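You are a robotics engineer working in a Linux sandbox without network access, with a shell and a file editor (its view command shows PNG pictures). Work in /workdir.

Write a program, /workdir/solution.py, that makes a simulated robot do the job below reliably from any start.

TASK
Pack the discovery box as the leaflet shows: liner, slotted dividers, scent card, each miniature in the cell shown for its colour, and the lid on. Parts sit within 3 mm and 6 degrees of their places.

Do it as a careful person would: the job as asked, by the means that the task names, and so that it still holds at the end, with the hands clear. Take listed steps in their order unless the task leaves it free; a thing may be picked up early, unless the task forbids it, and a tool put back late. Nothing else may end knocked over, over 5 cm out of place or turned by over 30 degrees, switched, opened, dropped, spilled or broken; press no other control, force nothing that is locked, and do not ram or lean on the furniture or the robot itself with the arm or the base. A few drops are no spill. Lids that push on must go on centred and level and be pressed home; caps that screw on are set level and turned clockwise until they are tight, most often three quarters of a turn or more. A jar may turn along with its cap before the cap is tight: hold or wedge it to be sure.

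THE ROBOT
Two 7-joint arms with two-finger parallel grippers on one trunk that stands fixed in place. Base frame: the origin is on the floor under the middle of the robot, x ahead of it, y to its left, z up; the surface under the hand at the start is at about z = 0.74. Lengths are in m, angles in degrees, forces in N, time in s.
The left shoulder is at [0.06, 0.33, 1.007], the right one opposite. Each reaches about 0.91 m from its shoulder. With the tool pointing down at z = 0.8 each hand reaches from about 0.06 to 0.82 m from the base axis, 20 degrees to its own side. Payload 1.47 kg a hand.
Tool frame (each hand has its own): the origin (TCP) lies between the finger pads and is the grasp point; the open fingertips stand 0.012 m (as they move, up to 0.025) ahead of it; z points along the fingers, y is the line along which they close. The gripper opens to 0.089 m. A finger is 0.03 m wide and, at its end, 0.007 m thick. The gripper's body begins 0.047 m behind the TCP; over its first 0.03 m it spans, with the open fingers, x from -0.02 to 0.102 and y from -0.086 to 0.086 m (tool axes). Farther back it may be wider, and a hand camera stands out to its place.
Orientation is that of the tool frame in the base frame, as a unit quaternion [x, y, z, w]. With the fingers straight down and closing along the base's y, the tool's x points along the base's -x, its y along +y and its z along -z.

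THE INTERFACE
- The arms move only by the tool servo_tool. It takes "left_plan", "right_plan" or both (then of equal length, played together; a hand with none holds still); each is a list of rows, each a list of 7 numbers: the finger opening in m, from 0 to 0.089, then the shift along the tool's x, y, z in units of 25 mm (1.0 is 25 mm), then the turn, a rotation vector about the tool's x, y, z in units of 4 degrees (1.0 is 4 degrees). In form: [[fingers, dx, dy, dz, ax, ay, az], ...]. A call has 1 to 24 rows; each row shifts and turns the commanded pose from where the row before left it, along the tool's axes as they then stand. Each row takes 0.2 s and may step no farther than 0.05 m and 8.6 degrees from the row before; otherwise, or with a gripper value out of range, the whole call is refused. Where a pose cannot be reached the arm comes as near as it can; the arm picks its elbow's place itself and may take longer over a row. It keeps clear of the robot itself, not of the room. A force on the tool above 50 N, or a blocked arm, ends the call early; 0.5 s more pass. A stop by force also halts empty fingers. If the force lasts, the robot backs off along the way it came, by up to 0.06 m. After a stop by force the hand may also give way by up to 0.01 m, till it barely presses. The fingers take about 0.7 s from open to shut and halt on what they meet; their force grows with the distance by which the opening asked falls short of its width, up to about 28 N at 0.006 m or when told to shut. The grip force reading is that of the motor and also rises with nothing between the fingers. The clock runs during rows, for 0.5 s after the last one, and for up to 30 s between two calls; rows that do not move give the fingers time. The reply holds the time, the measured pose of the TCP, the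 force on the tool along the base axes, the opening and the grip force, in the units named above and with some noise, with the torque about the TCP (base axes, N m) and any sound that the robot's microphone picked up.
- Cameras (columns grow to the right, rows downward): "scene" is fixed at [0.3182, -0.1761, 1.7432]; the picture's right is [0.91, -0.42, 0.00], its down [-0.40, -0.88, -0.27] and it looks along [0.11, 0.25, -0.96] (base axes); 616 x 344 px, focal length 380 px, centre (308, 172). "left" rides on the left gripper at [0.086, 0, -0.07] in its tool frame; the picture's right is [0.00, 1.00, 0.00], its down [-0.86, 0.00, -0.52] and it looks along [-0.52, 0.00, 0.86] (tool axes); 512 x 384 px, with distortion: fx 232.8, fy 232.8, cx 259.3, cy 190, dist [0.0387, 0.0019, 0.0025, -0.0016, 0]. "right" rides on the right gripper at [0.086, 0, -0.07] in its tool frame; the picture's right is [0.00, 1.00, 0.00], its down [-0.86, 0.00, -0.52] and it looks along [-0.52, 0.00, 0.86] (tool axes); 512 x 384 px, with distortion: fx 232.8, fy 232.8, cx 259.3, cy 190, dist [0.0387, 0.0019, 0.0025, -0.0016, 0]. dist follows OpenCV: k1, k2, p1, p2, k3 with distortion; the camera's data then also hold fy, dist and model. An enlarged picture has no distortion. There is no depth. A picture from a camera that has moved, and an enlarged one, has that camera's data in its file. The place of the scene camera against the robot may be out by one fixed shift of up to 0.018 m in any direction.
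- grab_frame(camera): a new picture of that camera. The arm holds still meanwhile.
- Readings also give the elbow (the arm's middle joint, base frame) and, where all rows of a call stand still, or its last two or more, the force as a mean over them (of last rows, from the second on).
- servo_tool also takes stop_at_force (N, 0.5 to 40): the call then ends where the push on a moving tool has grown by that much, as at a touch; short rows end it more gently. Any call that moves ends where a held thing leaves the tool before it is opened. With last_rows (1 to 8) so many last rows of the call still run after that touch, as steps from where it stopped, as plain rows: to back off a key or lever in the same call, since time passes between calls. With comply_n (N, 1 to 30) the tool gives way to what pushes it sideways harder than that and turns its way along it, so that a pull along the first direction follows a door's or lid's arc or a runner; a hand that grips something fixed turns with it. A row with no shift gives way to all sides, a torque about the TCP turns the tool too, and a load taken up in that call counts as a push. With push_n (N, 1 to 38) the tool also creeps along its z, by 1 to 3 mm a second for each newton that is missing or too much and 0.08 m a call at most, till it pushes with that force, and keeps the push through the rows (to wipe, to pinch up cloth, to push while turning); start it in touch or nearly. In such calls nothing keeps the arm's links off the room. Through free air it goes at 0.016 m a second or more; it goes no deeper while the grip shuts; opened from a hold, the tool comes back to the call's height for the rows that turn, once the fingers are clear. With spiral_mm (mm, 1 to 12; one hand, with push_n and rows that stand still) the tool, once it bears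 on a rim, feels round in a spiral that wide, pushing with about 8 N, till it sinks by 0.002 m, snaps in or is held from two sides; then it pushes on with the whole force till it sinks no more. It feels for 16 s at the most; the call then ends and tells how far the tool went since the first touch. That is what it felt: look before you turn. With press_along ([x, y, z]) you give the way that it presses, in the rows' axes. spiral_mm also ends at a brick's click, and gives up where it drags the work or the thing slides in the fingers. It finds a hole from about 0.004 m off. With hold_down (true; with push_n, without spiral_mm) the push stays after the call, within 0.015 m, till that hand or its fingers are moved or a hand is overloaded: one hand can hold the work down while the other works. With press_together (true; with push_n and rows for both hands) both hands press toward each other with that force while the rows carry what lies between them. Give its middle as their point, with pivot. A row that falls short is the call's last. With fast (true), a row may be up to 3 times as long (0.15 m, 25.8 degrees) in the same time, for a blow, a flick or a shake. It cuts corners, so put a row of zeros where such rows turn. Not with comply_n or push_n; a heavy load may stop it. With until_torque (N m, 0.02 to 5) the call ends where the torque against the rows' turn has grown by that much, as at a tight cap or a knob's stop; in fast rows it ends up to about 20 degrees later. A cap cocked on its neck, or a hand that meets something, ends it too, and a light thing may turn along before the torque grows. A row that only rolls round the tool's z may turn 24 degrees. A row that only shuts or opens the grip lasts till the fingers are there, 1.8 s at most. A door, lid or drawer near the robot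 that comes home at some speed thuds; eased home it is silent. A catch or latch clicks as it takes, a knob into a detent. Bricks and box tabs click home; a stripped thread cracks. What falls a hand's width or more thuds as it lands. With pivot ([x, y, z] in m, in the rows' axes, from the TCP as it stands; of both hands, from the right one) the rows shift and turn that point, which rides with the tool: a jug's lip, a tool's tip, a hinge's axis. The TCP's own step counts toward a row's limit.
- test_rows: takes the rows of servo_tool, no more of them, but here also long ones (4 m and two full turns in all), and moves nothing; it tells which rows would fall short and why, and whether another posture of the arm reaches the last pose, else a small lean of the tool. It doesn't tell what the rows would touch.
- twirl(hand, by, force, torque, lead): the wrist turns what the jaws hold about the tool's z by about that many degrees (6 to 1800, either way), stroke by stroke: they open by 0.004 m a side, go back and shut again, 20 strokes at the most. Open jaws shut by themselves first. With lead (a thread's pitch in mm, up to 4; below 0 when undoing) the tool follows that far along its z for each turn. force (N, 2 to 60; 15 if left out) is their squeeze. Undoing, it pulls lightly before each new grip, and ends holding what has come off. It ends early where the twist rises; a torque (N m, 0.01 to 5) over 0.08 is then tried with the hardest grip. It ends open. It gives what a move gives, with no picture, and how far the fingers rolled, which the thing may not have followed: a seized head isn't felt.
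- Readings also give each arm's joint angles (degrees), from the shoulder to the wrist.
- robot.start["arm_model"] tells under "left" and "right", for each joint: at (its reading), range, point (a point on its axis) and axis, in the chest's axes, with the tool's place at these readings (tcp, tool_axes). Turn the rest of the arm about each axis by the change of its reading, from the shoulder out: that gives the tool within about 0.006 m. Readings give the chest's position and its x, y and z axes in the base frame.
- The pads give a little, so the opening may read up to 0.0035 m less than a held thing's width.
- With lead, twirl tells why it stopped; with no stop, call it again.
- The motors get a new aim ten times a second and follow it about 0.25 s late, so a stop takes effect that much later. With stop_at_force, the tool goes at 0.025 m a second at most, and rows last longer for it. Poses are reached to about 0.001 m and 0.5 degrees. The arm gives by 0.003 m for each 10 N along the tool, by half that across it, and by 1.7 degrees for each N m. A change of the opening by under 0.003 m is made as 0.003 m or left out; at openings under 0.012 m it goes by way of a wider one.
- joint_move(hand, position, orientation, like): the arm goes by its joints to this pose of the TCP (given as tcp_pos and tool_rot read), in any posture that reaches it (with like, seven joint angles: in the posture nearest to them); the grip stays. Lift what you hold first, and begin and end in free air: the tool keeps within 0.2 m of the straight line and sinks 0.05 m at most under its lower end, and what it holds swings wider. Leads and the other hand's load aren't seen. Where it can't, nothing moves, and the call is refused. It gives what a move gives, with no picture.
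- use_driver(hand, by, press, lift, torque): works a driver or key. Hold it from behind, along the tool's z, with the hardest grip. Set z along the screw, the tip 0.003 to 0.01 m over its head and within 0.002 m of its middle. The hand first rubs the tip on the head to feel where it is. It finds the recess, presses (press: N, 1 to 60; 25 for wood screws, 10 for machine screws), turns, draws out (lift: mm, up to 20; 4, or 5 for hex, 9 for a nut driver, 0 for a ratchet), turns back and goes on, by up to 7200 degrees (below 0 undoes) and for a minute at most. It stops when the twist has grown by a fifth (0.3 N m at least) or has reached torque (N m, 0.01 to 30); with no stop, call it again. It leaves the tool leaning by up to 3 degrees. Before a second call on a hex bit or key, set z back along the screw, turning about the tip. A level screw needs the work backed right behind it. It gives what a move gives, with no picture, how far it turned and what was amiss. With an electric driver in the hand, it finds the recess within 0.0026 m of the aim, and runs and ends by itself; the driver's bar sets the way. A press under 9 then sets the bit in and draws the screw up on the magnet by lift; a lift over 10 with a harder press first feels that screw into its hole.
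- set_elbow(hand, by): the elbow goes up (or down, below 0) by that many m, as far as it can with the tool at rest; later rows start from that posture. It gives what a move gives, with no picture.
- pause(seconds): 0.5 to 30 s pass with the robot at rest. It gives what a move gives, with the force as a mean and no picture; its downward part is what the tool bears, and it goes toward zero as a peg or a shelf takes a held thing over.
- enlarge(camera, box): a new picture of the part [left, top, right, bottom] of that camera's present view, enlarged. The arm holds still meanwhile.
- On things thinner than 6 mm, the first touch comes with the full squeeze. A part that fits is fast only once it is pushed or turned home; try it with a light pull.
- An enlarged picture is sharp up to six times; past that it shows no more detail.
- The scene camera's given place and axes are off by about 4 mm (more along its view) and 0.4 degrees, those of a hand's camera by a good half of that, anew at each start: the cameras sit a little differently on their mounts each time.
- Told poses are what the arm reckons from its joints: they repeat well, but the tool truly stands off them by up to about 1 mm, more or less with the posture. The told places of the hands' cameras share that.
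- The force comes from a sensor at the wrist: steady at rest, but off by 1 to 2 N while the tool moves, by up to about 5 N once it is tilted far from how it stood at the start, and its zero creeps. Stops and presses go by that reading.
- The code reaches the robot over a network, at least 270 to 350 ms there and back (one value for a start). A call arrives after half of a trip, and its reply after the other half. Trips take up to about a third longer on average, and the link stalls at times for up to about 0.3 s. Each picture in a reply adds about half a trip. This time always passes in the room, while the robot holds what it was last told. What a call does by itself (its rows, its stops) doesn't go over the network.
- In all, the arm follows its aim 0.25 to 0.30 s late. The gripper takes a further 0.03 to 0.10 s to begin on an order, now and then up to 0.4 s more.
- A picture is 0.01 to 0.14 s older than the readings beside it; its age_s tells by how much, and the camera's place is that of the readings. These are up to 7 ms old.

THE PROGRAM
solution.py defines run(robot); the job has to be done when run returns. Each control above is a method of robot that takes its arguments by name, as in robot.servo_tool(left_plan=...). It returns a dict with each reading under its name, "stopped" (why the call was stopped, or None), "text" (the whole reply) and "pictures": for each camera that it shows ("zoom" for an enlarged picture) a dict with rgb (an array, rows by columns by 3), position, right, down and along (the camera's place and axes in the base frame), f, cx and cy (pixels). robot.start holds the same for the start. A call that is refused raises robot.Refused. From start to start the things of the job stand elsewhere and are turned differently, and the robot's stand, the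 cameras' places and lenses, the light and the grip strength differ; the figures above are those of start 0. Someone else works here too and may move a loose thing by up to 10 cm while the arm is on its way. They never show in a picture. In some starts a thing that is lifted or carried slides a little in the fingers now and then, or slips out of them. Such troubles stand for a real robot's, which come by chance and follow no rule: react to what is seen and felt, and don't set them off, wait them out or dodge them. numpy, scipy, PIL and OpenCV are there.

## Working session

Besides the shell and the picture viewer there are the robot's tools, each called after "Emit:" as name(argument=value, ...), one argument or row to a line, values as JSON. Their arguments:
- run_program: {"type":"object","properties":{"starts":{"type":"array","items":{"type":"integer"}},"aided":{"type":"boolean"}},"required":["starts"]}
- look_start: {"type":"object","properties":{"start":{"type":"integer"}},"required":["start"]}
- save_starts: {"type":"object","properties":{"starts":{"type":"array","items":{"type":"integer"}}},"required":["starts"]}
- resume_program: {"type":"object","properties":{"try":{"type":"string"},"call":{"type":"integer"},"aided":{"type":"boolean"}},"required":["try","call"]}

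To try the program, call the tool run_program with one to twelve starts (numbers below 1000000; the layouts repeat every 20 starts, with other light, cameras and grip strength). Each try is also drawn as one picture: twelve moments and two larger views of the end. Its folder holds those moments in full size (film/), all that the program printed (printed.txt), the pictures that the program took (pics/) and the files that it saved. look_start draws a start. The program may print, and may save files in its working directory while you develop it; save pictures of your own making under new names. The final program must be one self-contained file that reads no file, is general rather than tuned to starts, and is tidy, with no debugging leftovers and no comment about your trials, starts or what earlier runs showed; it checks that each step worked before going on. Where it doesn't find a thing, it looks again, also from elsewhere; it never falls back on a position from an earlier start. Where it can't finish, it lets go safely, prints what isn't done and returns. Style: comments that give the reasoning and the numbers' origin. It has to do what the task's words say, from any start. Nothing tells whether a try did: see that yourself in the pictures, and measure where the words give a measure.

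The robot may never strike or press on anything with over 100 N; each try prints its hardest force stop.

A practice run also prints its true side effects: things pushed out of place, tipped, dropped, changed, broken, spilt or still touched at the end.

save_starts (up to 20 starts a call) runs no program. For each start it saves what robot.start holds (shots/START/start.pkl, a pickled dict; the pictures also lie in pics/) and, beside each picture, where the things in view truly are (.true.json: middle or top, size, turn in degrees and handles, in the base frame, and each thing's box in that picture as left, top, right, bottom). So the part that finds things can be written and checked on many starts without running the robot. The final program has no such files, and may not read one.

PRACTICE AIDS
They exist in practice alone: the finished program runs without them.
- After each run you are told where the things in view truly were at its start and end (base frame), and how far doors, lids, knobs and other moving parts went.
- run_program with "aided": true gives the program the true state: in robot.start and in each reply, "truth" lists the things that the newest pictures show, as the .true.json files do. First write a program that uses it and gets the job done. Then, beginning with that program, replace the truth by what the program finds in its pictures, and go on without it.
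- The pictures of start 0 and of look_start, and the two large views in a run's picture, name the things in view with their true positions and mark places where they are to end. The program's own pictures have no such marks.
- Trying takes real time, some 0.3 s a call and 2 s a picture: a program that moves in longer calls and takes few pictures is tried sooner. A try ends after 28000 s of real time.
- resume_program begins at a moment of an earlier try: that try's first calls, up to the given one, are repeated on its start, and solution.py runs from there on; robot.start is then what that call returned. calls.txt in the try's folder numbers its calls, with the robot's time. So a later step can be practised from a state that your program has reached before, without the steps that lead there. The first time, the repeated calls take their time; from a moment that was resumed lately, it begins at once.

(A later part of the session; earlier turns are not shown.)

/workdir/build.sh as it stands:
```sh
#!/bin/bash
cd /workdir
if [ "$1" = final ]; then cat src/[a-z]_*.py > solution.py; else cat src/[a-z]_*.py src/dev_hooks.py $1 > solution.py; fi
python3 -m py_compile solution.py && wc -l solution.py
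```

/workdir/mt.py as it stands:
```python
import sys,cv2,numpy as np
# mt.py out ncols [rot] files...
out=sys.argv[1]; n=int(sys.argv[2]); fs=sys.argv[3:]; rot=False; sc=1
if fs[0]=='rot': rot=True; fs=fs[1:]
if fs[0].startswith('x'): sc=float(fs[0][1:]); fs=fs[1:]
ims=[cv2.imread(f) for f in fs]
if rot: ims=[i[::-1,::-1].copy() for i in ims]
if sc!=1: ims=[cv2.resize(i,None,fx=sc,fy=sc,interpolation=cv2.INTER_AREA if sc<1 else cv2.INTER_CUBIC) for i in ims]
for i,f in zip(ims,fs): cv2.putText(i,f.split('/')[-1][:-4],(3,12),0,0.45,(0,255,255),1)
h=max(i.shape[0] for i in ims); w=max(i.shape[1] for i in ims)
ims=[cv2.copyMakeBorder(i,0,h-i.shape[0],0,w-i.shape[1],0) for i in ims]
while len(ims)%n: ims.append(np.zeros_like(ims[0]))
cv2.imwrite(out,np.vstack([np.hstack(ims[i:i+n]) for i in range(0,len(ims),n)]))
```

Emit:
run_program(
  starts=[100,101,103,106],
)

```text
start 100: the program crashed; ended at 18 s after 4 calls; force stops 0; side effects: none; picture: runs/011_start100/film.png
truly, at the start (base frame, m): discovery box middle [0.648, 0.092, 0.757], turned -172.0 degrees; grooved liner middle [0.612, 0.28, 0.76], turned -10.0 degrees; black divider middle [0.363, 0.309, 0.77], turned -104.0 degrees; yellow divider middle [0.421, 0.294, 0.77], turned -104.0 degrees; black divider middle [0.392, 0.302, 0.77], turned -104.0 degrees; yellow divider middle [0.45, 0.287, 0.77], turned -104.0 degrees; scent card middle [0.479, 0.28, 0.773], turned -104.0 degrees; red miniature middle [0.516, 0.017, 0.77], turned 99.0 degrees; orange miniature middle [0.541, -0.157, 0.768], turned -18.0 degrees; yellow miniature middle [0.485, -0.199, 0.768], turned -111.0 degrees; green miniature middle [0.592, -0.338, 0.768], turned 66.0 degrees; teal miniature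 middle [0.721, -0.145, 0.768], turned 131.0 degrees; blue miniature middle [0.534, -0.074, 0.768], turned -143.0 degrees; purple miniature middle [0.48, -0.317, 0.768], turned -172.0 degrees; pink miniature middle [0.531, 0.112, 0.77], turned 87.0 degrees; white miniature middle [0.431, -0.247, 0.768], turned 133.0 degrees
truly, at the end (base frame, m): discovery box middle [0.648, 0.092, 0.757], turned -172.0 degrees; grooved liner middle [0.612, 0.28, 0.76], turned -10.0 degrees; black divider middle [0.363, 0.309, 0.77], turned -104.0 degrees; yellow divider middle [0.421, 0.294, 0.77], turned -104.0 degrees; black divider middle [0.392, 0.302, 0.77], turned -104.0 degrees; yellow divider middle [0.45, 0.287, 0.77], turned -104.0 degrees; scent card middle [0.479, 0.28, 0.773], turned -104.0 degrees; red miniature middle [0.516, 0.017, 0.77], turned 99.0 degrees; orange miniature middle [0.541, -0.157, 0.768], turned -18.0 degrees; yellow miniature middle [0.485, -0.199, 0.768], turned -111.0 degrees; green miniature middle [0.592, -0.338, 0.768], turned 66.0 degrees; teal miniature middle [0.721, -0.145, 0.768], turned 131.0 degrees; blue miniature middle [0.534, -0.074, 0.768], turned -143.0 degrees; purple miniature middle [0.48, -0.317, 0.768], turned -172.0 degrees; pink miniature middle [0.531, 0.112, 0.77], turned 87.0 degrees; white miniature middle [0.431, -0.247, 0.768], turned 133.0 degrees
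                             ~~~~~^^^^^^^^^^^
  File "solution.py", line 1322, in print
    _print(*a,**k); _log('>>',*a)
                    ~~~~^^^^^^^^^
  File "solution.py", line 1319, in _log
    with open('log.txt','a') as f: print(*a,file=f)
                                   ~~~~~^^^^^^^^^^^
  File "solution.py", line 1322, in print
    _print(*a,**k); _log('>>',*a)
                    ~~~~^^^^^^^^^
  File "solution.py", line 1319, in _log
    with open('log.txt','a') as f: print(*a,file=f)
                                   ~~~~~^^^^^^^^^^^
  File "solution.py", line 1322, in print
    _print(*a,**k); _log('>>',*a)
                    ~~~~^^^^^^^^^
  File "solution.py", line 1319, in _log
    with open('log.txt','a') as f: print(*a,file=f)
                                   ~~~~~^^^^^^^^^^^
  File "solution.py", line 1322, in print
    _print(*a,**k); _log('>>',*a)
                    ~~~~^^^^^^^^^
  File "solution.py", line 1319, in _log
    with open('log.txt','a') as f: print(*a,file=f)
                                   ~~~~~^^^^^^^^^^^
  File "solution.py", line 1322, in print
    _print(*a,**k); _log('>>',*a)
                    ~~~~^^^^^^^^^
  File "solution.py", line 1319, in _log
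    with open('log.txt','a') as f: print(*a,file=f)
                                   ~~~~~^^^^^^^^^^^
  File "solution.py", line 1322, in print
    _print(*a,**k); _log('>>',*a)
                    ~~~~^^^^^^^^^
  File "solution.py", line 1319, in _log
    with open('log.txt','a') as f: print(*a,file=f)
                                   ~~~~~^^^^^^^^^^^
  File "solution.py", line 1322, in print
    _print(*a,**k); _log('>>',*a)
                    ~~~~^^^^^^^^^
  File "solution.py", line 1319, in _log
    with open('log.txt','a') as f: print(*a,file=f)
                                   ~~~~~^^^^^^^^^^^
  File "solution.py", line 1322, in print
    _print(*a,**k); _log('>>',*a)
                    ~~~~^^^^^^^^^
  File "solution.py", line 1319, in _log
    with open('log.txt','a') as f: print(*a,file=f)
                                   ~~~~~^^^^^^^^^^^
  File "solution.py", line 1322, in print
    _print(*a,**k); _log('>>',*a)
                    ~~~~^^^^^^^^^
  File "solution.py", line 1319, in _log
    with open('log.txt','a') as f: print(*a,file=f)
                                   ~~~~~^^^^^^^^^^^
  File "solution.py", line 1322, in print
    _print(*a,**k); _log('>>',*a)
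                    ~~~~^^^^^^^^^
RecursionError: maximum recursion depth exceeded

start 101: the program crashed; ended at 18 s after 4 calls; force stops 0; side effects: none; picture: runs/011_start101/film.png
truly, at the start (base frame, m): discovery box middle [0.516, 0.072, 0.757], turned 101.0 degrees; grooved liner middle [0.543, 0.333, 0.76], turned 63.0 degrees; black divider middle [0.257, 0.246, 0.77], turned -65.0 degrees; yellow divider middle [0.312, 0.271, 0.77], turned -65.0 degrees; black divider middle [0.284, 0.258, 0.77], turned -65.0 degrees; yellow divider middle [0.339, 0.283, 0.77], turned -65.0 degrees; scent card middle [0.366, 0.296, 0.773], turned -65.0 degrees; red miniature middle [0.562, -0.103, 0.768], turned 88.0 degrees; orange miniature middle [0.504, -0.285, 0.768], turned 114.0 degrees; yellow miniature middle [0.385, 0.057, 0.77], turned 172.0 degrees; green miniature middle [0.673, -0.271, 0.768], turned -170.0 degrees; teal miniature middle [0.451, 0.184, 0.768], turned -36.0 degrees; blue miniature middle [0.275, -0.308, 0.768], turned 76.0 degrees; purple miniature middle [0.563, -0.04, 0.769], turned -28.0 degrees; pink miniature middle [0.47, -0.217, 0.768], turned -32.0 degrees; white miniature middle [0.347, -0.288, 0.768], turned -36.0 degrees
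truly, at the end (base frame, m): discovery box middle [0.516, 0.072, 0.757], turned 101.0 degrees; grooved liner middle [0.543, 0.333, 0.76], turned 63.0 degrees; black divider middle [0.257, 0.246, 0.77], turned -65.0 degrees; yellow divider middle [0.312, 0.271, 0.77], turned -65.0 degrees; black divider middle [0.284, 0.258, 0.77], turned -65.0 degrees; yellow divider middle [0.339, 0.283, 0.77], turned -65.0 degrees; scent card middle [0.366, 0.296, 0.773], turned -65.0 degrees; red miniature middle [0.562, -0.103, 0.768], turned 88.0 degrees; orange miniature middle [0.504, -0.285, 0.768], turned 114.0 degrees; yellow miniature middle [0.385, 0.057, 0.77], turned 172.0 degrees; green miniature middle [0.673, -0.271, 0.768], turned -170.0 degrees; teal miniature middle [0.451, 0.184, 0.768], turned -36.0 degrees; blue miniature middle [0.275, -0.308, 0.768], turned 76.0 degrees; purple miniature middle [0.563, -0.04, 0.769], turned -28.0 degrees; pink miniature middle [0.47, -0.217, 0.768], turned -32.0 degrees; white miniature middle [0.347, -0.288, 0.768], turned -36.0 degrees
                             ~~~~~^^^^^^^^^^^
  File "solution.py", line 1322, in print
    _print(*a,**k); _log('>>',*a)
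                    ~~~~^^^^^^^^^
  File "solution.py", line 1319, in _log
    with open('log.txt','a') as f: print(*a,file=f)
                                   ~~~~~^^^^^^^^^^^
  File "solution.py", line 1322, in print
    _print(*a,**k); _log('>>',*a)
                    ~~~~^^^^^^^^^
  File "solution.py", line 1319, in _log
    with open('log.txt','a') as f: print(*a,file=f)
                                   ~~~~~^^^^^^^^^^^
  File "solution.py", line 1322, in print
    _print(*a,**k); _log('>>',*a)
                    ~~~~^^^^^^^^^
  File "solution.py", line 1319, in _log
    with open('log.txt','a') as f: print(*a,file=f)
                                   ~~~~~^^^^^^^^^^^
  File "solution.py", line 1322, in print
    _print(*a,**k); _log('>>',*a)
                    ~~~~^^^^^^^^^
  File "solution.py", line 1319, in _log
    with open('log.txt','a') as f: print(*a,file=f)
                                   ~~~~~^^^^^^^^^^^
  File "solution.py", line 1322, in print
    _print(*a,**k); _log('>>',*a)
                    ~~~~^^^^^^^^^
  File "solution.py", line 1319, in _log
    with open('log.txt','a') as f: print(*a,file=f)
                                   ~~~~~^^^^^^^^^^^
  File "solution.py", line 1322, in print
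    _print(*a,**k); _log('>>',*a)
                    ~~~~^^^^^^^^^
  File "solution.py", line 1319, in _log
    with open('log.txt','a') as f: print(*a,file=f)
                                   ~~~~~^^^^^^^^^^^
  File "solution.py", line 1322, in print
    _print(*a,**k); _log('>>',*a)
                    ~~~~^^^^^^^^^
  File "solution.py", line 1319, in _log
    with open('log.txt','a') as f: print(*a,file=f)
                                   ~~~~~^^^^^^^^^^^
  File "solution.py", line 1322, in print
    _print(*a,**k); _log('>>',*a)
                    ~~~~^^^^^^^^^
  File "solution.py", line 1319, in _log
    with open('log.txt','a') as f: print(*a,file=f)
                                   ~~~~~^^^^^^^^^^^
  File "solution.py", line 1322, in print
    _print(*a,**k); _log('>>',*a)
                    ~~~~^^^^^^^^^
  File "solution.py", line 1319, in _log
    with open('log.txt','a') as f: print(*a,file=f)
                                   ~~~~~^^^^^^^^^^^
  File "solution.py", line 1322, in print
    _print(*a,**k); _log('>>',*a)
                    ~~~~^^^^^^^^^
RecursionError: maximum recursion depth exceeded

start 103: the program crashed; ended at 18 s after 4 calls; force stops 0; side effects: none; picture: runs/011_start103/film.png
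truly, at the start (base frame, m): discovery box middle [0.572, -0.037, 0.757], turned 138.0 degrees; grooved liner middle [0.668, 0.187, 0.76], turned -140.0 degrees; black divider middle [0.402, 0.175, 0.77], turned -109.0 degrees; yellow divider middle [0.459, 0.156, 0.77], turned -109.0 degrees; black divider middle [0.43, 0.165, 0.77], turned -109.0 degrees; yellow divider middle [0.487, 0.146, 0.77], turned -109.0 degrees; scent card middle [0.516, 0.136, 0.773], turned -109.0 degrees; red miniature middle [0.422, -0.176, 0.768], turned -175.0 degrees; orange miniature middle [0.731, -0.235, 0.768], turned -120.0 degrees; yellow miniature middle [0.628, -0.172, 0.768], turned 116.0 degrees; green miniature middle [0.725, -0.141, 0.768], turned -12.0 degrees; teal miniature middle [0.496, -0.179, 0.768], turned 16.0 degrees; blue miniature middle [0.717, -0.043, 0.768], turned 46.0 degrees; purple miniature middle [0.451, 0.003, 0.768], turned -41.0 degrees; pink miniature middle [0.624, -0.391, 0.768], turned 115.0 degrees; white miniature middle [0.498, -0.424, 0.768], turned 65.0 degrees
truly, at the end (base frame, m): discovery box middle [0.572, -0.037, 0.757], turned 138.0 degrees; grooved liner middle [0.668, 0.187, 0.76], turned -140.0 degrees; black divider middle [0.402, 0.175, 0.77], turned -109.0 degrees; yellow divider middle [0.459, 0.156, 0.77], turned -109.0 degrees; black divider middle [0.43, 0.165, 0.77], turned -109.0 degrees; yellow divider middle [0.487, 0.146, 0.77], turned -109.0 degrees; scent card middle [0.516, 0.136, 0.773], turned -109.0 degrees; red miniature middle [0.422, -0.176, 0.768], turned -175.0 degrees; orange miniature middle [0.731, -0.235, 0.768], turned -120.0 degrees; yellow miniature middle [0.628, -0.172, 0.768], turned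 116.0 degrees; green miniature middle [0.725, -0.141, 0.768], turned -12.0 degrees; teal miniature middle [0.496, -0.179, 0.768], turned 16.0 degrees; blue miniature middle [0.717, -0.043, 0.768], turned 46.0 degrees; purple miniature middle [0.451, 0.003, 0.768], turned -41.0 degrees; pink miniature middle [0.624, -0.391, 0.768], turned 115.0 degrees; white miniature middle [0.498, -0.424, 0.768], turned 65.0 degrees
                             ~~~~~^^^^^^^^^^^
  File "solution.py", line 1322, in print
    _print(*a,**k); _log('>>',*a)
                    ~~~~^^^^^^^^^
  File "solution.py", line 1319, in _log
    with open('log.txt','a') as f: print(*a,file=f)
                                   ~~~~~^^^^^^^^^^^
  File "solution.py", line 1322, in print
    _print(*a,**k); _log('>>',*a)
                    ~~~~^^^^^^^^^
  File "solution.py", line 1319, in _log
    with open('log.txt','a') as f: print(*a,file=f)
                                   ~~~~~^^^^^^^^^^^
  File "solution.py", line 1322, in print
    _print(*a,**k); _log('>>',*a)
                    ~~~~^^^^^^^^^
  File "solution.py", line 1319, in _log
    with open('log.txt','a') as f: print(*a,file=f)
                                   ~~~~~^^^^^^^^^^^
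  File "solution.py", line 1322, in print
    _print(*a,**k); _log('>>',*a)
                    ~~~~^^^^^^^^^
  File "solution.py", line 1319, in _log
    with open('log.txt','a') as f: print(*a,file=f)
                                   ~~~~~^^^^^^^^^^^
  File "solution.py", line 1322, in print
    _print(*a,**k); _log('>>',*a)
                    ~~~~^^^^^^^^^
  File "solution.py", line 1319, in _log
    with open('log.txt','a') as f: print(*a,file=f)
                                   ~~~~~^^^^^^^^^^^
  File "solution.py", line 1322, in print
    _print(*a,**k); _log('>>',*a)
                    ~~~~^^^^^^^^^
  File "solution.py", line 1319, in _log
    with open('log.txt','a') as f: print(*a,file=f)
                                   ~~~~~^^^^^^^^^^^
  File "solution.py", line 1322, in print
    _print(*a,**k); _log('>>',*a)
                    ~~~~^^^^^^^^^
  File "solution.py", line 1319, in _log
    with open('log.txt','a') as f: print(*a,file=f)
                                   ~~~~~^^^^^^^^^^^
  File "solution.py", line 1322, in print
    _print(*a,**k); _log('>>',*a)
                    ~~~~^^^^^^^^^
  File "solution.py", line 1319, in _log
    with open('log.txt','a') as f: print(*a,file=f)
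                                   ~~~~~^^^^^^^^^^^
  File "solution.py", line 1322, in print
    _print(*a,**k); _log('>>',*a)
                    ~~~~^^^^^^^^^
  File "solution.py", line 1319, in _log
    with open('log.txt','a') as f: print(*a,file=f)
                                   ~~~~~^^^^^^^^^^^
  File "solution.py", line 1322, in print
    _print(*a,**k); _log('>>',*a)
                    ~~~~^^^^^^^^^
RecursionError: maximum recursion depth exceeded

start 106: the program crashed; ended at 18 s after 4 calls; force stops 0; side effects: none; picture: runs/011_start106/film.png
truly, at the start (base frame, m): discovery box middle [0.594, 0.088, 0.757], turned 90.0 degrees; grooved liner middle [0.636, 0.358, 0.76], turned -3.0 degrees; black divider middle [0.394, 0.328, 0.77], turned -81.0 degrees; yellow divider middle [0.454, 0.338, 0.77], turned -81.0 degrees; black divider middle [0.424, 0.333, 0.77], turned -81.0 degrees; yellow divider middle [0.483, 0.342, 0.77], turned -81.0 degrees; scent card middle [0.513, 0.347, 0.773], turned -81.0 degrees; red miniature middle [0.677, -0.201, 0.768], turned -3.0 degrees; orange miniature middle [0.769, -0.263, 0.768], turned -139.0 degrees; yellow miniature middle [0.654, -0.07, 0.768], turned 9.0 degrees; green miniature middle [0.601, -0.106, 0.768], turned -23.0 degrees; teal miniature middle [0.885, -0.141, 0.768], turned -30.0 degrees; blue miniature middle [0.406, 0.095, 0.768], turned -27.0 degrees; purple miniature middle [0.585, -0.263, 0.768], turned 150.0 degrees; pink miniature middle [0.414, 0.188, 0.768], turned 159.0 degrees; white miniature middle [0.42, 0.01, 0.768], turned -176.0 degrees
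truly, at the end (base frame, m): discovery box middle [0.594, 0.088, 0.757], turned 90.0 degrees; grooved liner middle [0.636, 0.358, 0.76], turned -3.0 degrees; black divider middle [0.394, 0.328, 0.77], turned -81.0 degrees; yellow divider middle [0.454, 0.338, 0.77], turned -81.0 degrees; black divider middle [0.424, 0.333, 0.77], turned -81.0 degrees; yellow divider middle [0.483, 0.342, 0.77], turned -81.0 degrees; scent card middle [0.513, 0.347, 0.773], turned -81.0 degrees; red miniature middle [0.677, -0.201, 0.768], turned -3.0 degrees; orange miniature middle [0.769, -0.263, 0.768], turned -139.0 degrees; yellow miniature middle [0.654, -0.07, 0.768], turned 9.0 degrees; green miniature middle [0.601, -0.106, 0.768], turned -23.0 degrees; teal miniature middle [0.885, -0.141, 0.768], turned -30.0 degrees; blue miniature middle [0.406, 0.095, 0.768], turned -27.0 degrees; purple miniature middle [0.585, -0.263, 0.768], turned 150.0 degrees; pink miniature middle [0.414, 0.188, 0.768], turned 159.0 degrees; white miniature middle [0.42, 0.01, 0.768], turned -176.0 degrees
                             ~~~~~^^^^^^^^^^^
  File "solution.py", line 1322, in print
    _print(*a,**k); _log('>>',*a)
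                    ~~~~^^^^^^^^^
  File "solution.py", line 1319, in _log
    with open('log.txt','a') as f: print(*a,file=f)
                                   ~~~~~^^^^^^^^^^^
  File "solution.py", line 1322, in print
    _print(*a,**k); _log('>>',*a)
                    ~~~~^^^^^^^^^
  File "solution.py", line 1319, in _log
    with open('log.txt','a') as f: print(*a,file=f)
                                   ~~~~~^^^^^^^^^^^
  File "solution.py", line 1322, in print
    _print(*a,**k); _log('>>',*a)
                    ~~~~^^^^^^^^^
  File "solution.py", line 1319, in _log
    with open('log.txt','a') as f: print(*a,file=f)
                                   ~~~~~^^^^^^^^^^^
  File "solution.py", line 1322, in print
    _print(*a,**k); _log('>>',*a)
                    ~~~~^^^^^^^^^
  File "solution.py", line 1319, in _log
    with open('log.txt','a') as f: print(*a,file=f)
                                   ~~~~~^^^^^^^^^^^
  File "solution.py", line 1322, in print
    _print(*a,**k); _log('>>',*a)
                    ~~~~^^^^^^^^^
  File "solution.py", line 1319, in _log
    with open('log.txt','a') as f: print(*a,file=f)
                                   ~~~~~^^^^^^^^^^^
  File "solution.py", line 1322, in print
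    _print(*a,**k); _log('>>',*a)
                    ~~~~^^^^^^^^^
  File "solution.py", line 1319, in _log
    with open('log.txt','a') as f: print(*a,file=f)
                                   ~~~~~^^^^^^^^^^^
  File "solution.py", line 1322, in print
    _print(*a,**k); _log('>>',*a)
                    ~~~~^^^^^^^^^
  File "solution.py", line 1319, in _log
    with open('log.txt','a') as f: print(*a,file=f)
                                   ~~~~~^^^^^^^^^^^
  File "solution.py", line 1322, in print
    _print(*a,**k); _log('>>',*a)
                    ~~~~^^^^^^^^^
  File "solution.py", line 1319, in _log
    with open('log.txt','a') as f: print(*a,file=f)
                                   ~~~~~^^^^^^^^^^^
  File "solution.py", line 1322, in print
    _print(*a,**k); _log('>>',*a)
                    ~~~~^^^^^^^^^
  File "solution.py", line 1319, in _log
    with open('log.txt','a') as f: print(*a,file=f)
                                   ~~~~~^^^^^^^^^^^
  File "solution.py", line 1322, in print
    _print(*a,**k); _log('>>',*a)
                    ~~~~^^^^^^^^^
RecursionError: maximum recursion depth exceeded
```

```bash
cd /workdir && sed -i "s/with open('log.txt','a') as f: print(\*a,file=f)/with open('log.txt','a') as f: _print(*a,file=f)/" src/dev_hooks.py && ./build.sh && grep -n "log.txt" solution.py
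```

```text
1389 solution.py
1319:    with open('log.txt','a') as f: _print(*a,file=f)
```

Emit:
run_program(
  starts=[106],
)

```text
start 106: the program ran to its end; ended at 565 s after 217 calls; force stops 0; side effects: none; picture: runs/012_start106/film.png
truly, at the start (base frame, m): discovery box middle [0.594, 0.088, 0.757], turned 90.0 degrees; grooved liner middle [0.636, 0.358, 0.76], turned -3.0 degrees; black divider middle [0.394, 0.328, 0.77], turned -81.0 degrees; yellow divider middle [0.454, 0.338, 0.77], turned -81.0 degrees; black divider middle [0.424, 0.333, 0.77], turned -81.0 degrees; yellow divider middle [0.483, 0.342, 0.77], turned -81.0 degrees; scent card middle [0.513, 0.347, 0.773], turned -81.0 degrees; red miniature middle [0.677, -0.201, 0.768], turned -3.0 degrees; orange miniature middle [0.769, -0.263, 0.768], turned -139.0 degrees; yellow miniature middle [0.654, -0.07, 0.768], turned 9.0 degrees; green miniature middle [0.601, -0.106, 0.768], turned -23.0 degrees; teal miniature middle [0.885, -0.141, 0.768], turned -30.0 degrees; blue miniature middle [0.406, 0.095, 0.768], turned -27.0 degrees; purple miniature middle [0.585, -0.263, 0.768], turned 150.0 degrees; pink miniature middle [0.414, 0.188, 0.768], turned 159.0 degrees; white miniature middle [0.42, 0.01, 0.768], turned -176.0 degrees
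truly, at the end (base frame, m): discovery box middle [0.595, 0.088, 0.757], turned 90.0 degrees; grooved liner middle [0.594, 0.088, 0.766], turned 90.0 degrees; black divider middle [0.581, 0.088, 0.764], turned -90.0 degrees; yellow divider middle [0.597, 0.105, 0.764], turned 0.0 degrees; black divider middle [0.614, 0.088, 0.764], turned -90.0 degrees; yellow divider middle [0.597, 0.071, 0.764], turned 0.0 degrees; scent card middle [0.541, 0.089, 0.775], turned -90.0 degrees; red miniature middle [0.565, 0.055, 0.774], turned 1.0 degrees; orange miniature middle [0.565, 0.088, 0.774], turned -180.0 degrees; yellow miniature middle [0.564, 0.121, 0.774], turned 0.0 degrees; green miniature middle [0.6, -0.106, 0.768], turned -23.0 degrees; teal miniature middle [0.885, -0.141, 0.768], turned -30.0 degrees; blue miniature middle [0.406, 0.095, 0.768], turned -27.0 degrees; purple miniature middle [0.585, -0.263, 0.768], turned 150.0 degrees; pink miniature middle [0.414, 0.188, 0.768], turned 159.0 degrees; white miniature middle [0.42, 0.01, 0.768], turned -176.0 degrees
['red', 'orange', 'yellow', 'green', 'teal', 'blue', 'purple', 'pink', 'white']
Trouble: the fingers missed the red miniature.
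The red miniature is not where it was; looking for it.
Trouble: the green miniature did not come free.
Not done: the green miniature did not come free
```

```bash
cd /workdir && cat runs/012_start106/log.txt | cut -c1-190
```

```text
survey c4
   spot Leaflet  0.91 [800.0 148.0 740.0 yaw -86.0 tilt 0.0]
   spot Lid  0.78 [498.0 -126.0 740.0 yaw 8.0 tilt 0.0]
   spot Box  0.95 [596.0 86.0 740.0 yaw 88.0 tilt 0.0]
   spot Rack  1.09 [456.0 330.0 740.0 yaw -80.0 tilt 0.0]
   spot Liner  0.97 [636.0 354.0 740.0 yaw 88.0 tilt 0.0]
   spot Miniature red 0.76 [678.0 -202.0 740.0 yaw -0.0 tilt 0.0]
   spot Miniature orange 0.85 [772.0 -266.0 740.0 yaw -0.0 tilt 0.0]
   spot Miniature yellow 0.59 [654.0 -72.0 740.0 yaw -0.0 tilt 0.0]
   spot Miniature green 0.64 [602.0 -106.0 740.0 yaw -0.0 tilt 0.0]
   spot Miniature teal 0.93 [884.0 -142.0 740.0 yaw -0.0 tilt 0.0]
   spot Miniature blue 0.91 [408.0 94.0 740.0 yaw -0.0 tilt 0.0]
   spot Miniature purple 0.85 [584.0 -262.0 740.0 yaw -0.0 tilt 0.0]
   spot Miniature pink 0.98 [416.0 186.0 740.0 yaw -0.0 tilt 0.0]
   spot Miniature white 0.90 [422.0 8.0 740.0 yaw -0.0 tilt 0.0]
read_leaflet c17
   fit001 Leaflet m=1.00 n=106 [795.9 146.9 743.1 yaw -86.0 tilt 0.1] d=[0.83, -4.0, 2.35, -0.1, -0.02, 0.03] 
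>> ['red', 'orange', 'yellow', 'green', 'teal', 'blue', 'purple', 'pink', 'white']
calibrate right c20 j=[-8, -40, -5, 136, -3, 84, -11] [330.3 -400.5 1060.8 yaw -180.0 tilt 0.0]
locate lid  c20
   spot Lid  0.96 [496.5 -127.5 740.0 yaw 8.0 tilt 0.0]
   fit002 Lid m=1.00 n=258 [496.7 -126.9 738.0 yaw 97.2 tilt 0.4] d=[-0.04, 0.08, -0.15, 0.04, 0.02, -0.0] 0.54 1.00 1.00
   fit003 Lid m=1.00 n=1030 [496.9 -125.2 740.2 yaw 97.2 tilt 0.1] d=[1.68, -0.41, 2.16, 0.48, 0.04, -0.04] 
   mount [-1.16, -0.87, -3.08, -0.22, -0.06, 0.01]
calibrate left c32 j=[-18, -40, 3, 136, 2, 84, -16] [329.4 399.1 1059.4 yaw -179.9 tilt 0.2]
locate liner  c32
   spot Liner  0.87 [638.5 354.5 740.0 yaw 86.0 tilt 0.0]
   fit004 Liner m=1.00 n=214 [637.4 354.5 740.3 yaw -3.3 tilt 0.2] d=[-0.05, -0.03, -0.07, -0.03, 0.03, 0.0] 0.83 0.83 0.81 1.00 1.00
   fit005 Liner m=1.00 n=856 [636.8 355.5 738.7 yaw -3.3 tilt 0.2] d=[-0.66, 0.99, -1.57, -0.28, 0.08, 0.06] 
   mount [-2.82, -1.06, 1.4, -0.08, 0.39, 0.08]
locate box  c44
   spot Box  0.87 [590.5 92.5 740.0 yaw 92.0 tilt 0.0]
   fit006 Box m=0.90 n=231 [595.9 88.9 740.9 yaw 90.5 tilt 0.3] d=[-0.01, -0.03, 0.04, -0.01, 0.01, -0.01] 0.91 0.63 0.90
pack liner   c46
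locate liner  c46
   spot Liner  0.72 [639.3 358.0 740.0 yaw -3.3 tilt 0.0]
   fit007 Liner m=1.00 n=214 [637.0 356.1 738.5 yaw -3.1 tilt 0.3] d=[-0.26, -0.21, -0.37, -0.21, 0.17, 0.01] 1.00 0.83 0.83 0.74 1.00
pick left liner  c48 j=[32, 38, -49, 86, 30, 69, 8] [661.0 372.6 910.9 yaw -149.8 tilt 0.2]
   feel l 835>792 short=0.0 err=[-0.3, -1.0, 0.1] dF=[-0.2, 0.2, 0.1] gap=15.6 c51
   feel l 792>812 short=0.0 err=[-0.9, -0.5, 0.4] dF=[0.3, 0.0, -1.2] gap=6.1 c53
insert left liner   c53 j=[23, 25, -28, 115, 17, 44, -108] [584.4 358.6 812.3 yaw 86.8 tilt 0.4]
   fit008 Box m=0.97 n=203 [595.8 89.0 740.5 yaw 90.6 tilt 0.3] d=[0.15, 0.1, -0.43, 0.16, -0.19, 0.08] 
   fit009 Liner m=0.80 n=41 [558.7 88.6 808.1 yaw 90.6 tilt 0.3] d=[-0.24, -0.1, -0.22, -0.03, 0.33, 0.11] 
   feel l 829>819 short=0.0 err=[-0.0, -0.8, -0.5] dF=[0.3, 0.1, 0.4] gap=6.1 c59
   feel l 819>801 short=0.0 err=[-0.0, -0.6, -0.1] dF=[-0.1, -0.1, -0.2] gap=6.1 c60
   feel l 801>795 short=3.6 err=[0.2, -0.8, 3.6] dF=[0.0, 0.2, 0.7] gap=6.1 c61
release left liner box c61 j=[51, 43, -29, 89, 24, 55, 15] [600.1 36.7 798.7 yaw -179.3 tilt 0.5]
pack first black divider   c63
locate rack  c63
   spot Rack  1.29 [456.0 336.0 740.0 yaw -82.0 tilt 0.0]
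   fit010 Rack m=0.95 n=407 [454.0 338.3 738.5 yaw -81.1 tilt 0.2] d=[-0.01, -0.19, -0.27, -0.07, 0.02, -0.01] 0.95 0.95
   fit011 Plate m=0.96 n=51 [394.3 328.9 750.3 yaw -80.1 tilt 2.6] d=[0.03, 0.15, -0.17, -2.62, -0.0, 0.94] 
pick left first black divider  c65 j=[46, -6, -46, 132, -5, 52, 4] [483.0 330.2 904.3 yaw -179.9 tilt 0.3]
   feel l 836>801 short=0.0 err=[-0.5, -0.4, -0.5] dF=[0.0, 0.2, 0.0] gap=12.2 c67
   feel l 801>821 short=0.0 err=[-0.7, -0.5, -0.7] dF=[-0.7, 0.7, -0.3] gap=1.9 c69
insert left first black divider   c69 j=[60, -17, -62, 152, -22, 41, -63] [395.8 328.9 820.0 yaw 99.9 tilt 2.7]
   fit012 Liner m=1.00 n=195 [598.9 87.9 744.9 yaw 91.0 tilt 0.3] d=[-1.16, -0.22, 0.74, -0.08, -0.09, 0.44] 
   fit013 Plate m=0.74 n=108 [582.2 89.4 810.1 yaw -88.0 tilt 0.9] d=[-0.61, -0.2, -0.06, -0.22, 0.22, -1.16] 0.73 0.74
   feel l 839>829 short=0.0 err=[-0.2, -0.5, -0.2] dF=[0.0, -0.1, 0.0] gap=1.9 c75
   feel l 829>798 short=0.0 err=[-0.3, -0.6, 0.1] dF=[0.4, 0.2, 0.1] gap=1.9 c76
   feel l 798>793 short=0.0 err=[-0.1, -0.2, 1.1] dF=[-0.9, 0.3, 1.9] gap=1.9 c77
release left first black divider liner c77 j=[58, 40, -39, 100, 31, 52, -84] [582.1 86.7 794.0 yaw 90.4 tilt 0.6]
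pack second black divider   c79
locate rack  c79
   spot Rack  1.20 [456.0 336.3 740.0 yaw -81.1 tilt 0.0]
   fit014 Rack m=0.98 n=357 [453.6 338.6 739.6 yaw -80.3 tilt 0.2] d=[-0.06, -0.06, -0.12, -0.02, 0.08, -0.03] 0.98 0.98
   fit015 Plate m=0.99 n=76 [423.5 333.3 751.5 yaw -80.2 tilt 1.2] d=[0.12, -0.27, -0.11, -1.28, -0.04, 0.1] 
pick left second black divider  c81 j=[102, 16, -106, 132, 19, 54, -16] [481.9 337.7 902.6 yaw 180.0 tilt 0.3]
   feel l 835>802 short=0.0 err=[0.9, 0.0, -0.1] dF=[0.1, -0.4, -0.2] gap=12.2 c83
   feel l 802>822 short=0.0 err=[0.8, 0.1, 0.7] dF=[0.8, 0.5, -0.2] gap=1.9 c85
insert left second black divider   c85 j=[124, 8, -123, 148, 11, 38, -89] [425.3 333.5 822.6 yaw 100.1 tilt 1.1]
   fit016 Liner m=1.00 n=189 [598.4 86.5 745.6 yaw 90.5 tilt 0.4] d=[-1.44, 0.56, 0.69, 0.15, 0.04, -0.49] 
   fit017 Plate m=0.52 n=97 [617.1 87.5 811.6 yaw -88.1 tilt 1.3] d=[1.63, -0.31, 0.51, 0.15, -1.37, -0.47] 0.52 0.49
   feel l 840>830 short=9.1 err=[0.6, -0.3, 9.1] dF=[0.0, -0.2, 0.8] gap=1.9 c91
   feel l 840>840 short=0.0 err=[-0.9, 0.2, -0.4] dF=[-0.2, -0.4, -0.8] gap=1.9 c92
   feel l 840>830 short=0.0 err=[-0.1, 0.4, -0.3] dF=[0.3, 0.0, 0.2] gap=1.9 c94
   feel l 830>799 short=0.0 err=[-0.1, -0.9, 1.0] dF=[-0.1, -0.2, 1.5] gap=1.9 c95
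   feel l 799>794 short=6.4 err=[-0.1, -0.9, 6.4] dF=[0.0, 0.1, -1.0] gap=1.9 c96
release left second black divider liner c96 j=[164, -51, -128, 91, -43, 60, -42] [614.9 88.6 800.3 yaw 90.2 tilt 1.4]
pack first yellow divider   c98
locate rack  c98
   spot Rack  1.10 [455.6 336.6 740.0 yaw -80.3 tilt 0.0]
   fit018 Rack m=0.99 n=281 [453.9 338.7 739.9 yaw -80.2 tilt 0.1] d=[-0.06, -0.06, -0.08, -0.03, 0.06, -0.03] 0.98 0.99
   fit019 Plate m=0.99 n=92 [453.5 338.6 751.8 yaw -80.1 tilt 0.7] d=[-0.01, -0.27, -0.06, -0.62, -0.01, 0.09] 
pick left first yellow divider  c100 j=[118, 8, -120, 133, 9, 52, -9] [482.4 339.0 902.0 yaw 179.9 tilt 0.4]
   feel l 835>802 short=0.0 err=[-0.2, 0.7, 0.1] dF=[-0.2, 0.2, 0.4] gap=12.2 c102
   feel l 802>822 short=0.0 err=[0.2, 0.6, -0.0] dF=[-0.2, -0.1, -0.5] gap=1.9 c104
insert left first yellow divider   c104 j=[124, -1, -125, 143, -1, 37, -81] [454.3 339.3 822.3 yaw 99.7 tilt 0.6]
   fit020 Liner m=1.00 n=150 [598.2 88.4 745.6 yaw 90.3 tilt 0.3] d=[1.89, 0.19, -0.0, -0.29, 0.31, -0.25] 
   fit021 Plate m=0.96 n=98 [599.5 103.3 812.1 yaw 0.8 tilt 0.3] d=[1.35, -0.31, 0.37, -0.05, 0.08, -0.3] 
   feel l 840>830 short=0.0 err=[0.6, 0.4, -0.5] dF=[0.1, -0.2, 0.0] gap=1.9 c110
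   feel l 830>808 short=0.0 err=[0.4, 0.4, -0.7] dF=[-0.1, -0.1, 0.0] gap=1.9 c111
release left first yellow divider liner c111 j=[162, -45, -130, 98, -40, 57, 47] [597.3 105.3 807.7 yaw -180.0 tilt 0.5]
   feel l 822>803 short=3.4 err=[0.9, 0.4, 3.4] dF=[0.0, 0.0, 0.6] gap=0.0 c115
pack second yellow divider   c116
locate rack  c116
   spot Rack  0.94 [453.9 340.7 740.0 yaw -80.2 tilt 0.0]
   fit022 Rack m=0.97 n=189 [453.9 338.5 739.6 yaw -80.5 tilt 0.3] d=[0.02, -0.0, -0.17, 0.05, -0.02, 0.0] 0.97 0.97
   fit023 Plate m=0.97 n=92 [482.9 343.4 751.7 yaw -80.4 tilt 0.5] d=[-0.1, -0.33, -0.05, -0.68, -0.02, 0.05] 
pick left second yellow divider  c118 j=[108, 13, -112, 133, 15, 53, -12] [481.4 338.5 903.5 yaw -179.9 tilt 0.1]
   feel l 835>802 short=0.0 err=[0.4, -0.0, 0.1] dF=[0.0, 0.2, -0.2] gap=12.2 c120
   feel l 802>822 short=0.0 err=[0.3, -0.3, -0.3] dF=[0.4, 0.1, -0.4] gap=1.9 c122
insert left second yellow divider   c122 j=[120, -10, -122, 137, -15, 39, -71] [483.7 343.0 821.8 yaw 99.7 tilt 0.7]
   fit024 Liner m=0.98 n=145 [598.3 88.1 745.4 yaw 90.1 tilt 0.4] d=[-0.23, -0.08, -0.2, -0.12, 0.07, -0.2] 
   fit025 Plate m=0.97 n=97 [599.0 71.9 810.9 yaw 0.7 tilt 0.7] d=[0.45, -0.31, 0.1, -0.06, 0.83, -0.2] 
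   feel l 840>830 short=0.0 err=[-0.4, 0.8, -0.5] dF=[0.2, -0.5, -0.3] gap=1.9 c128
   feel l 830>808 short=0.0 err=[-0.3, 0.7, 0.3] dF=[-0.2, 0.1, 0.2] gap=1.9 c129
release left second yellow divider liner c129 j=[165, -49, -127, 93, -43, 61, 51] [597.8 72.4 808.4 yaw -179.7 tilt 0.8]
   feel l 822>803 short=3.2 err=[0.2, -0.6, 3.2] dF=[-0.5, 0.0, 0.8] gap=0.0 c133
pack scent card   c134
locate rack  c134
   spot Rack  0.73 [453.9 340.5 740.0 yaw -80.5 tilt 0.0]
   fit026 Rack m=0.98 n=97 [454.3 337.7 740.5 yaw -80.4 tilt 0.2] d=[0.19, 0.06, -0.08, 0.06, -0.2, 0.07] 0.98 0.98
   fit027 Plate m=0.98 n=97 [513.5 347.7 744.6 yaw -80.4 tilt 0.2] d=[0.0, 0.02, -0.0, 0.03, -0.01, 0.01] 
pick left scent card  c136 j=[82, -25, -78, 132, -30, 57, 21] [480.8 338.6 902.2 yaw 179.8 tilt 0.2]
   feel l 837>817 short=0.0 err=[-0.7, -0.1, 0.3] dF=[-0.1, -0.2, -0.1] gap=10.6 c138
   feel l 817>837 short=0.0 err=[-0.6, -0.2, 0.7] dF=[0.0, 0.1, -0.1] gap=1.1 c140
insert left scent card   c140 j=[101, -46, -96, 127, -54, 61, -44] [512.7 347.7 837.7 yaw 99.9 tilt 0.4]
   fit028 Liner m=0.97 n=172 [598.3 87.9 745.1 yaw 90.1 tilt 0.4] d=[-0.21, -0.05, -0.33, 0.34, -0.21, 0.03] 
   fit029 Plate m=0.81 n=106 [543.2 87.6 812.0 yaw -89.7 tilt 1.3] d=[0.32, -0.24, 0.03, 0.8, 0.4, 0.01] 
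   feel l 862>852 short=0.0 err=[-0.1, -0.2, -0.1] dF=[0.0, 0.0, 0.0] gap=1.1 c146
   feel l 852>821 short=0.0 err=[-0.1, 0.2, 0.3] dF=[0.1, -0.1, 0.4] gap=1.1 c147
   feel l 821>815 short=4.3 err=[0.1, 0.2, 4.3] dF=[-0.2, 0.0, 0.5] gap=1.1 c148
release left scent card liner c148 j=[151, -50, -112, 106, -52, 64, -30] [543.0 88.4 819.7 yaw 90.3 tilt 1.2]
pack red miniature   c150
locate red miniature  c150
   spot Miniature red 0.78 [676.5 -201.5 740.0 yaw -0.0 tilt 0.0]
   fit030 Miniature m=1.00 n=68 [677.2 -201.0 740.3 yaw -2.8 tilt 0.6] d=[0.0, 0.04, -0.09, 0.07, -0.07, -0.13] 1.00 0.50 0.43 0.50 0.49 0.60 1.00
pick right red miniature  c153 j=[7, 38, 7, 80, -5, 63, -16] [683.0 -198.5 876.6 yaw -149.9 tilt 0.3]
   feel r 835>809 short=0.0 err=[-0.1, -0.0, -0.9] dF=[0.1, 0.4, -0.1] gap=23.6 c155
>> Trouble: the fingers missed the red miniature.
locate red miniature  c158
   spot Miniature red 0.27 [665.7 -252.5 740.0 yaw -0.0 tilt 0.0]
>> The red miniature is not where it was; looking for it.
   spot Miniature red 0.36 [648.7 -271.5 740.0 yaw -0.0 tilt 0.0]
   spot Miniature red 0.74 [643.2 -263.0 740.0 yaw -0.0 tilt 0.0]
   fit031 Miniature m=1.00 n=68 [646.2 -262.9 740.3 yaw -2.8 tilt 0.4] d=[0.08, 0.08, -0.06, 0.07, -0.17, -0.24] 1.00 0.45 0.50 0.45 0.43 1.00 1.00
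pick right red miniature  c165 j=[9, 29, -4, 93, 2, 58, 34] [652.8 -273.3 877.1 yaw 149.9 tilt 0.2]
   feel r 835>809 short=0.0 err=[-0.1, 0.7, -0.4] dF=[0.2, 0.0, 0.1] gap=24.7 c167
   feel r 809>829 short=0.0 err=[-0.5, 0.1, -0.7] dF=[-0.2, 0.2, -1.2] gap=15.2 c169
insert right red miniature   c169 j=[6, 32, 1, 97, 0, 52, 9] [645.8 -263.3 828.5 yaw 177.2 tilt 0.7]
   fit032 Liner m=0.95 n=155 [597.3 88.4 746.5 yaw 89.9 tilt 0.3] d=[0.49, 1.02, 1.44, -0.01, -0.13, -0.2] 
   fit033 Miniature m=0.96 n=67 [565.9 55.3 813.2 yaw -0.7 tilt 0.2] d=[-0.61, 0.09, -0.49, -0.24, 0.38, 0.88] 
   feel r 859>849 short=0.0 err=[0.2, 0.2, -0.8] dF=[0.4, -0.1, 0.3] gap=15.2 c175
   feel r 849>818 short=0.0 err=[-0.6, 0.0, -0.1] dF=[-0.2, 0.3, -0.3] gap=15.2 c176
   feel r 818>813 short=2.3 err=[0.0, 0.0, 2.3] dF=[0.4, -0.1, 1.0] gap=15.2 c177
release right red miniature liner c177 j=[32, 42, 8, 82, -5, 56, 39] [565.4 55.5 814.9 yaw -179.3 tilt 0.8]
pack orange miniature   c179
locate orange miniature  c179
   spot Miniature orange 0.94 [770.5 -261.5 740.0 yaw -0.0 tilt 0.0]
   fit034 Miniature m=1.00 n=18 [769.4 -261.7 740.5 yaw 45.0 tilt 1.9] d=[-0.03, 0.01, 0.02, -0.01, -0.01, 0.0] 0.41 0.46 0.81 1.00 0.53 0.41 1.00
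pick right orange miniature  c181 j=[51, 37, -58, 125, -45, -29, 64] [677.9 -265.1 880.3 yaw -179.7 tilt 49.8]
   feel r 838>810 short=0.0 err=[-0.1, 1.1, 0.0] dF=[-0.1, -0.3, -0.1] gap=23.9 c183
   feel r 810>830 short=0.0 err=[-0.3, 0.6, 0.3] dF=[0.5, 0.2, -1.1] gap=15.2 c185
insert right orange miniature   c185 j=[-23, 59, 45, 68, -37, 58, -25] [765.2 -263.0 830.3 yaw -135.1 tilt 11.5]
   fit035 Liner m=0.89 n=148 [597.3 88.6 746.8 yaw 90.0 tilt 0.2] d=[0.24, -0.01, 0.27, -0.08, 0.0, 0.03] 
   fit036 Miniature m=0.82 n=67 [563.3 89.1 814.4 yaw -3.6 tilt 1.7] d=[-0.44, 0.15, -0.46, -0.24, -1.36, 3.71] 0.53 0.82
   feel r 860>850 short=0.0 err=[1.1, 0.2, -0.2] dF=[0.1, -0.3, -0.3] gap=15.2 c191
   feel r 850>819 short=0.0 err=[1.2, 0.2, -0.8] dF=[0.1, 0.3, 0.0] gap=15.2 c192
   feel r 819>814 short=2.6 err=[1.1, 0.3, 2.6] dF=[0.5, 0.1, 1.0] gap=14.8 c193
release right orange miniature liner c193 j=[14, 47, 38, 86, -44, 52, 63] [563.5 89.1 816.2 yaw -176.4 tilt 11.1]
pack yellow miniature   c195
locate yellow miniature  c195
   spot Miniature yellow 0.86 [652.5 -69.5 740.0 yaw -0.0 tilt 0.0]
   fit037 Miniature m=1.00 n=68 [654.0 -68.9 740.5 yaw 9.1 tilt 0.2] d=[0.07, -0.08, -0.0, -0.09, -0.12, 0.37] 1.00 1.00 0.48 0.54 0.56 0.56 1.00
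pick right yellow miniature  c197 j=[-3, 49, 44, 71, -34, 72, 11] [658.3 -69.5 876.6 yaw -150.5 tilt 0.4]
   feel r 835>809 short=0.0 err=[-0.8, -0.0, 0.5] dF=[-0.1, 0.4, -0.6] gap=23.6 c199
   feel r 809>829 short=0.0 err=[-0.5, -0.1, 0.7] dF=[0.1, 0.0, -0.4] gap=14.8 c201
insert right yellow miniature   c201 j=[-2, 50, 39, 76, -32, 65, 31] [653.7 -69.1 830.1 yaw -170.8 tilt 0.1]
   fit038 Liner m=0.94 n=154 [597.4 88.4 746.8 yaw 89.9 tilt 0.2] d=[-0.22, -0.1, 0.02, -0.08, -0.05, -0.04] 
   fit039 Miniature m=0.96 n=67 [564.9 121.9 814.2 yaw 0.3 tilt 0.4] d=[0.37, -0.21, 0.1, 0.03, 0.31, -0.05] 
   feel r 860>850 short=0.0 err=[-0.1, -0.2, 0.2] dF=[-0.1, 0.4, -0.3] gap=14.8 c207
   feel r 850>819 short=0.0 err=[-0.3, 0.1, 0.6] dF=[0.2, -0.1, 0.2] gap=14.8 c208
   feel r 819>813 short=2.7 err=[-0.7, 0.2, 2.7] dF=[-0.3, -0.2, 0.8] gap=14.8 c209
release right yellow miniature liner c209 j=[20, 58, 39, 64, -34, 69, 57] [563.7 121.5 816.1 yaw 179.7 tilt 0.5]
pack green miniature   c211
locate green miniature  c211
   spot Miniature green 0.91 [598.5 -107.5 740.0 yaw -0.0 tilt 0.0]
   fit040 Miniature m=0.81 n=118 [601.0 -105.8 740.5 yaw 67.0 tilt 0.3] d=[0.06, -1.92, -0.08, 0.65, -0.02, 0.77] 0.56 0.45 0.47 0.47 0.72 0.63 0.81
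pick right green miniature  c213 j=[-15, 38, 49, 92, -32, 64, 12] [606.3 -102.6 876.5 yaw -150.0 tilt 0.2]
   feel r 835>809 short=0.0 err=[0.7, -0.3, -0.1] dF=[-0.2, 0.1, -0.2] gap=23.6 c215
   STOP c217 stopped in row 6 (right hand): the held thing left the tool; the commanded pose is now the measured one
   feel r 809>829 short=0.0 err=[0.5, 0.0, -0.0] dF=[-0.3, 0.1, 0.0] gap=0.0 c217
>> Trouble: the green miniature did not come free.
>> Not done: the green miniature did not come free
real 622s cpu 23s
```

View /workdir/runs/012_start106/film.png

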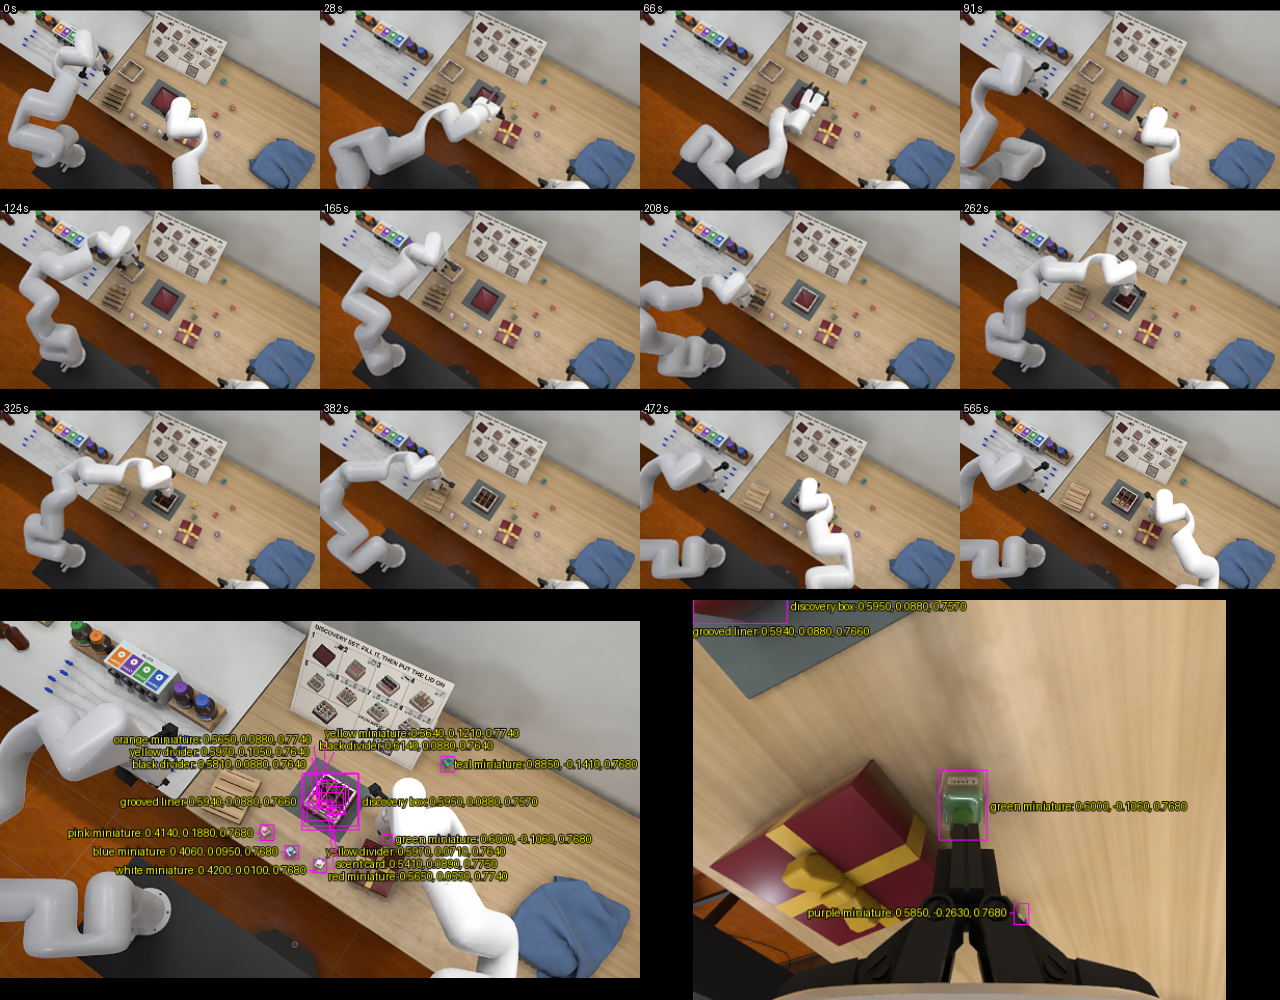

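```bash
cd /workdir && R=runs/012_start106/fits; python3 mt.py v/a.png 3 x0.8 $R/009*.jpg $R/013*.jpg $R/017*.jpg $R/029*.jpg $R/034*.jpg $R/036*.jpg $R/040*.jpg $R/035*.jpg $R/006*.jpg; sed -n 215,222p runs/012_start106/calls.txt | cut -c1-300
```

```text
215 561.2 s servo_tool
216 562.5 s servo_tool
217 564.5 s servo_tool
```

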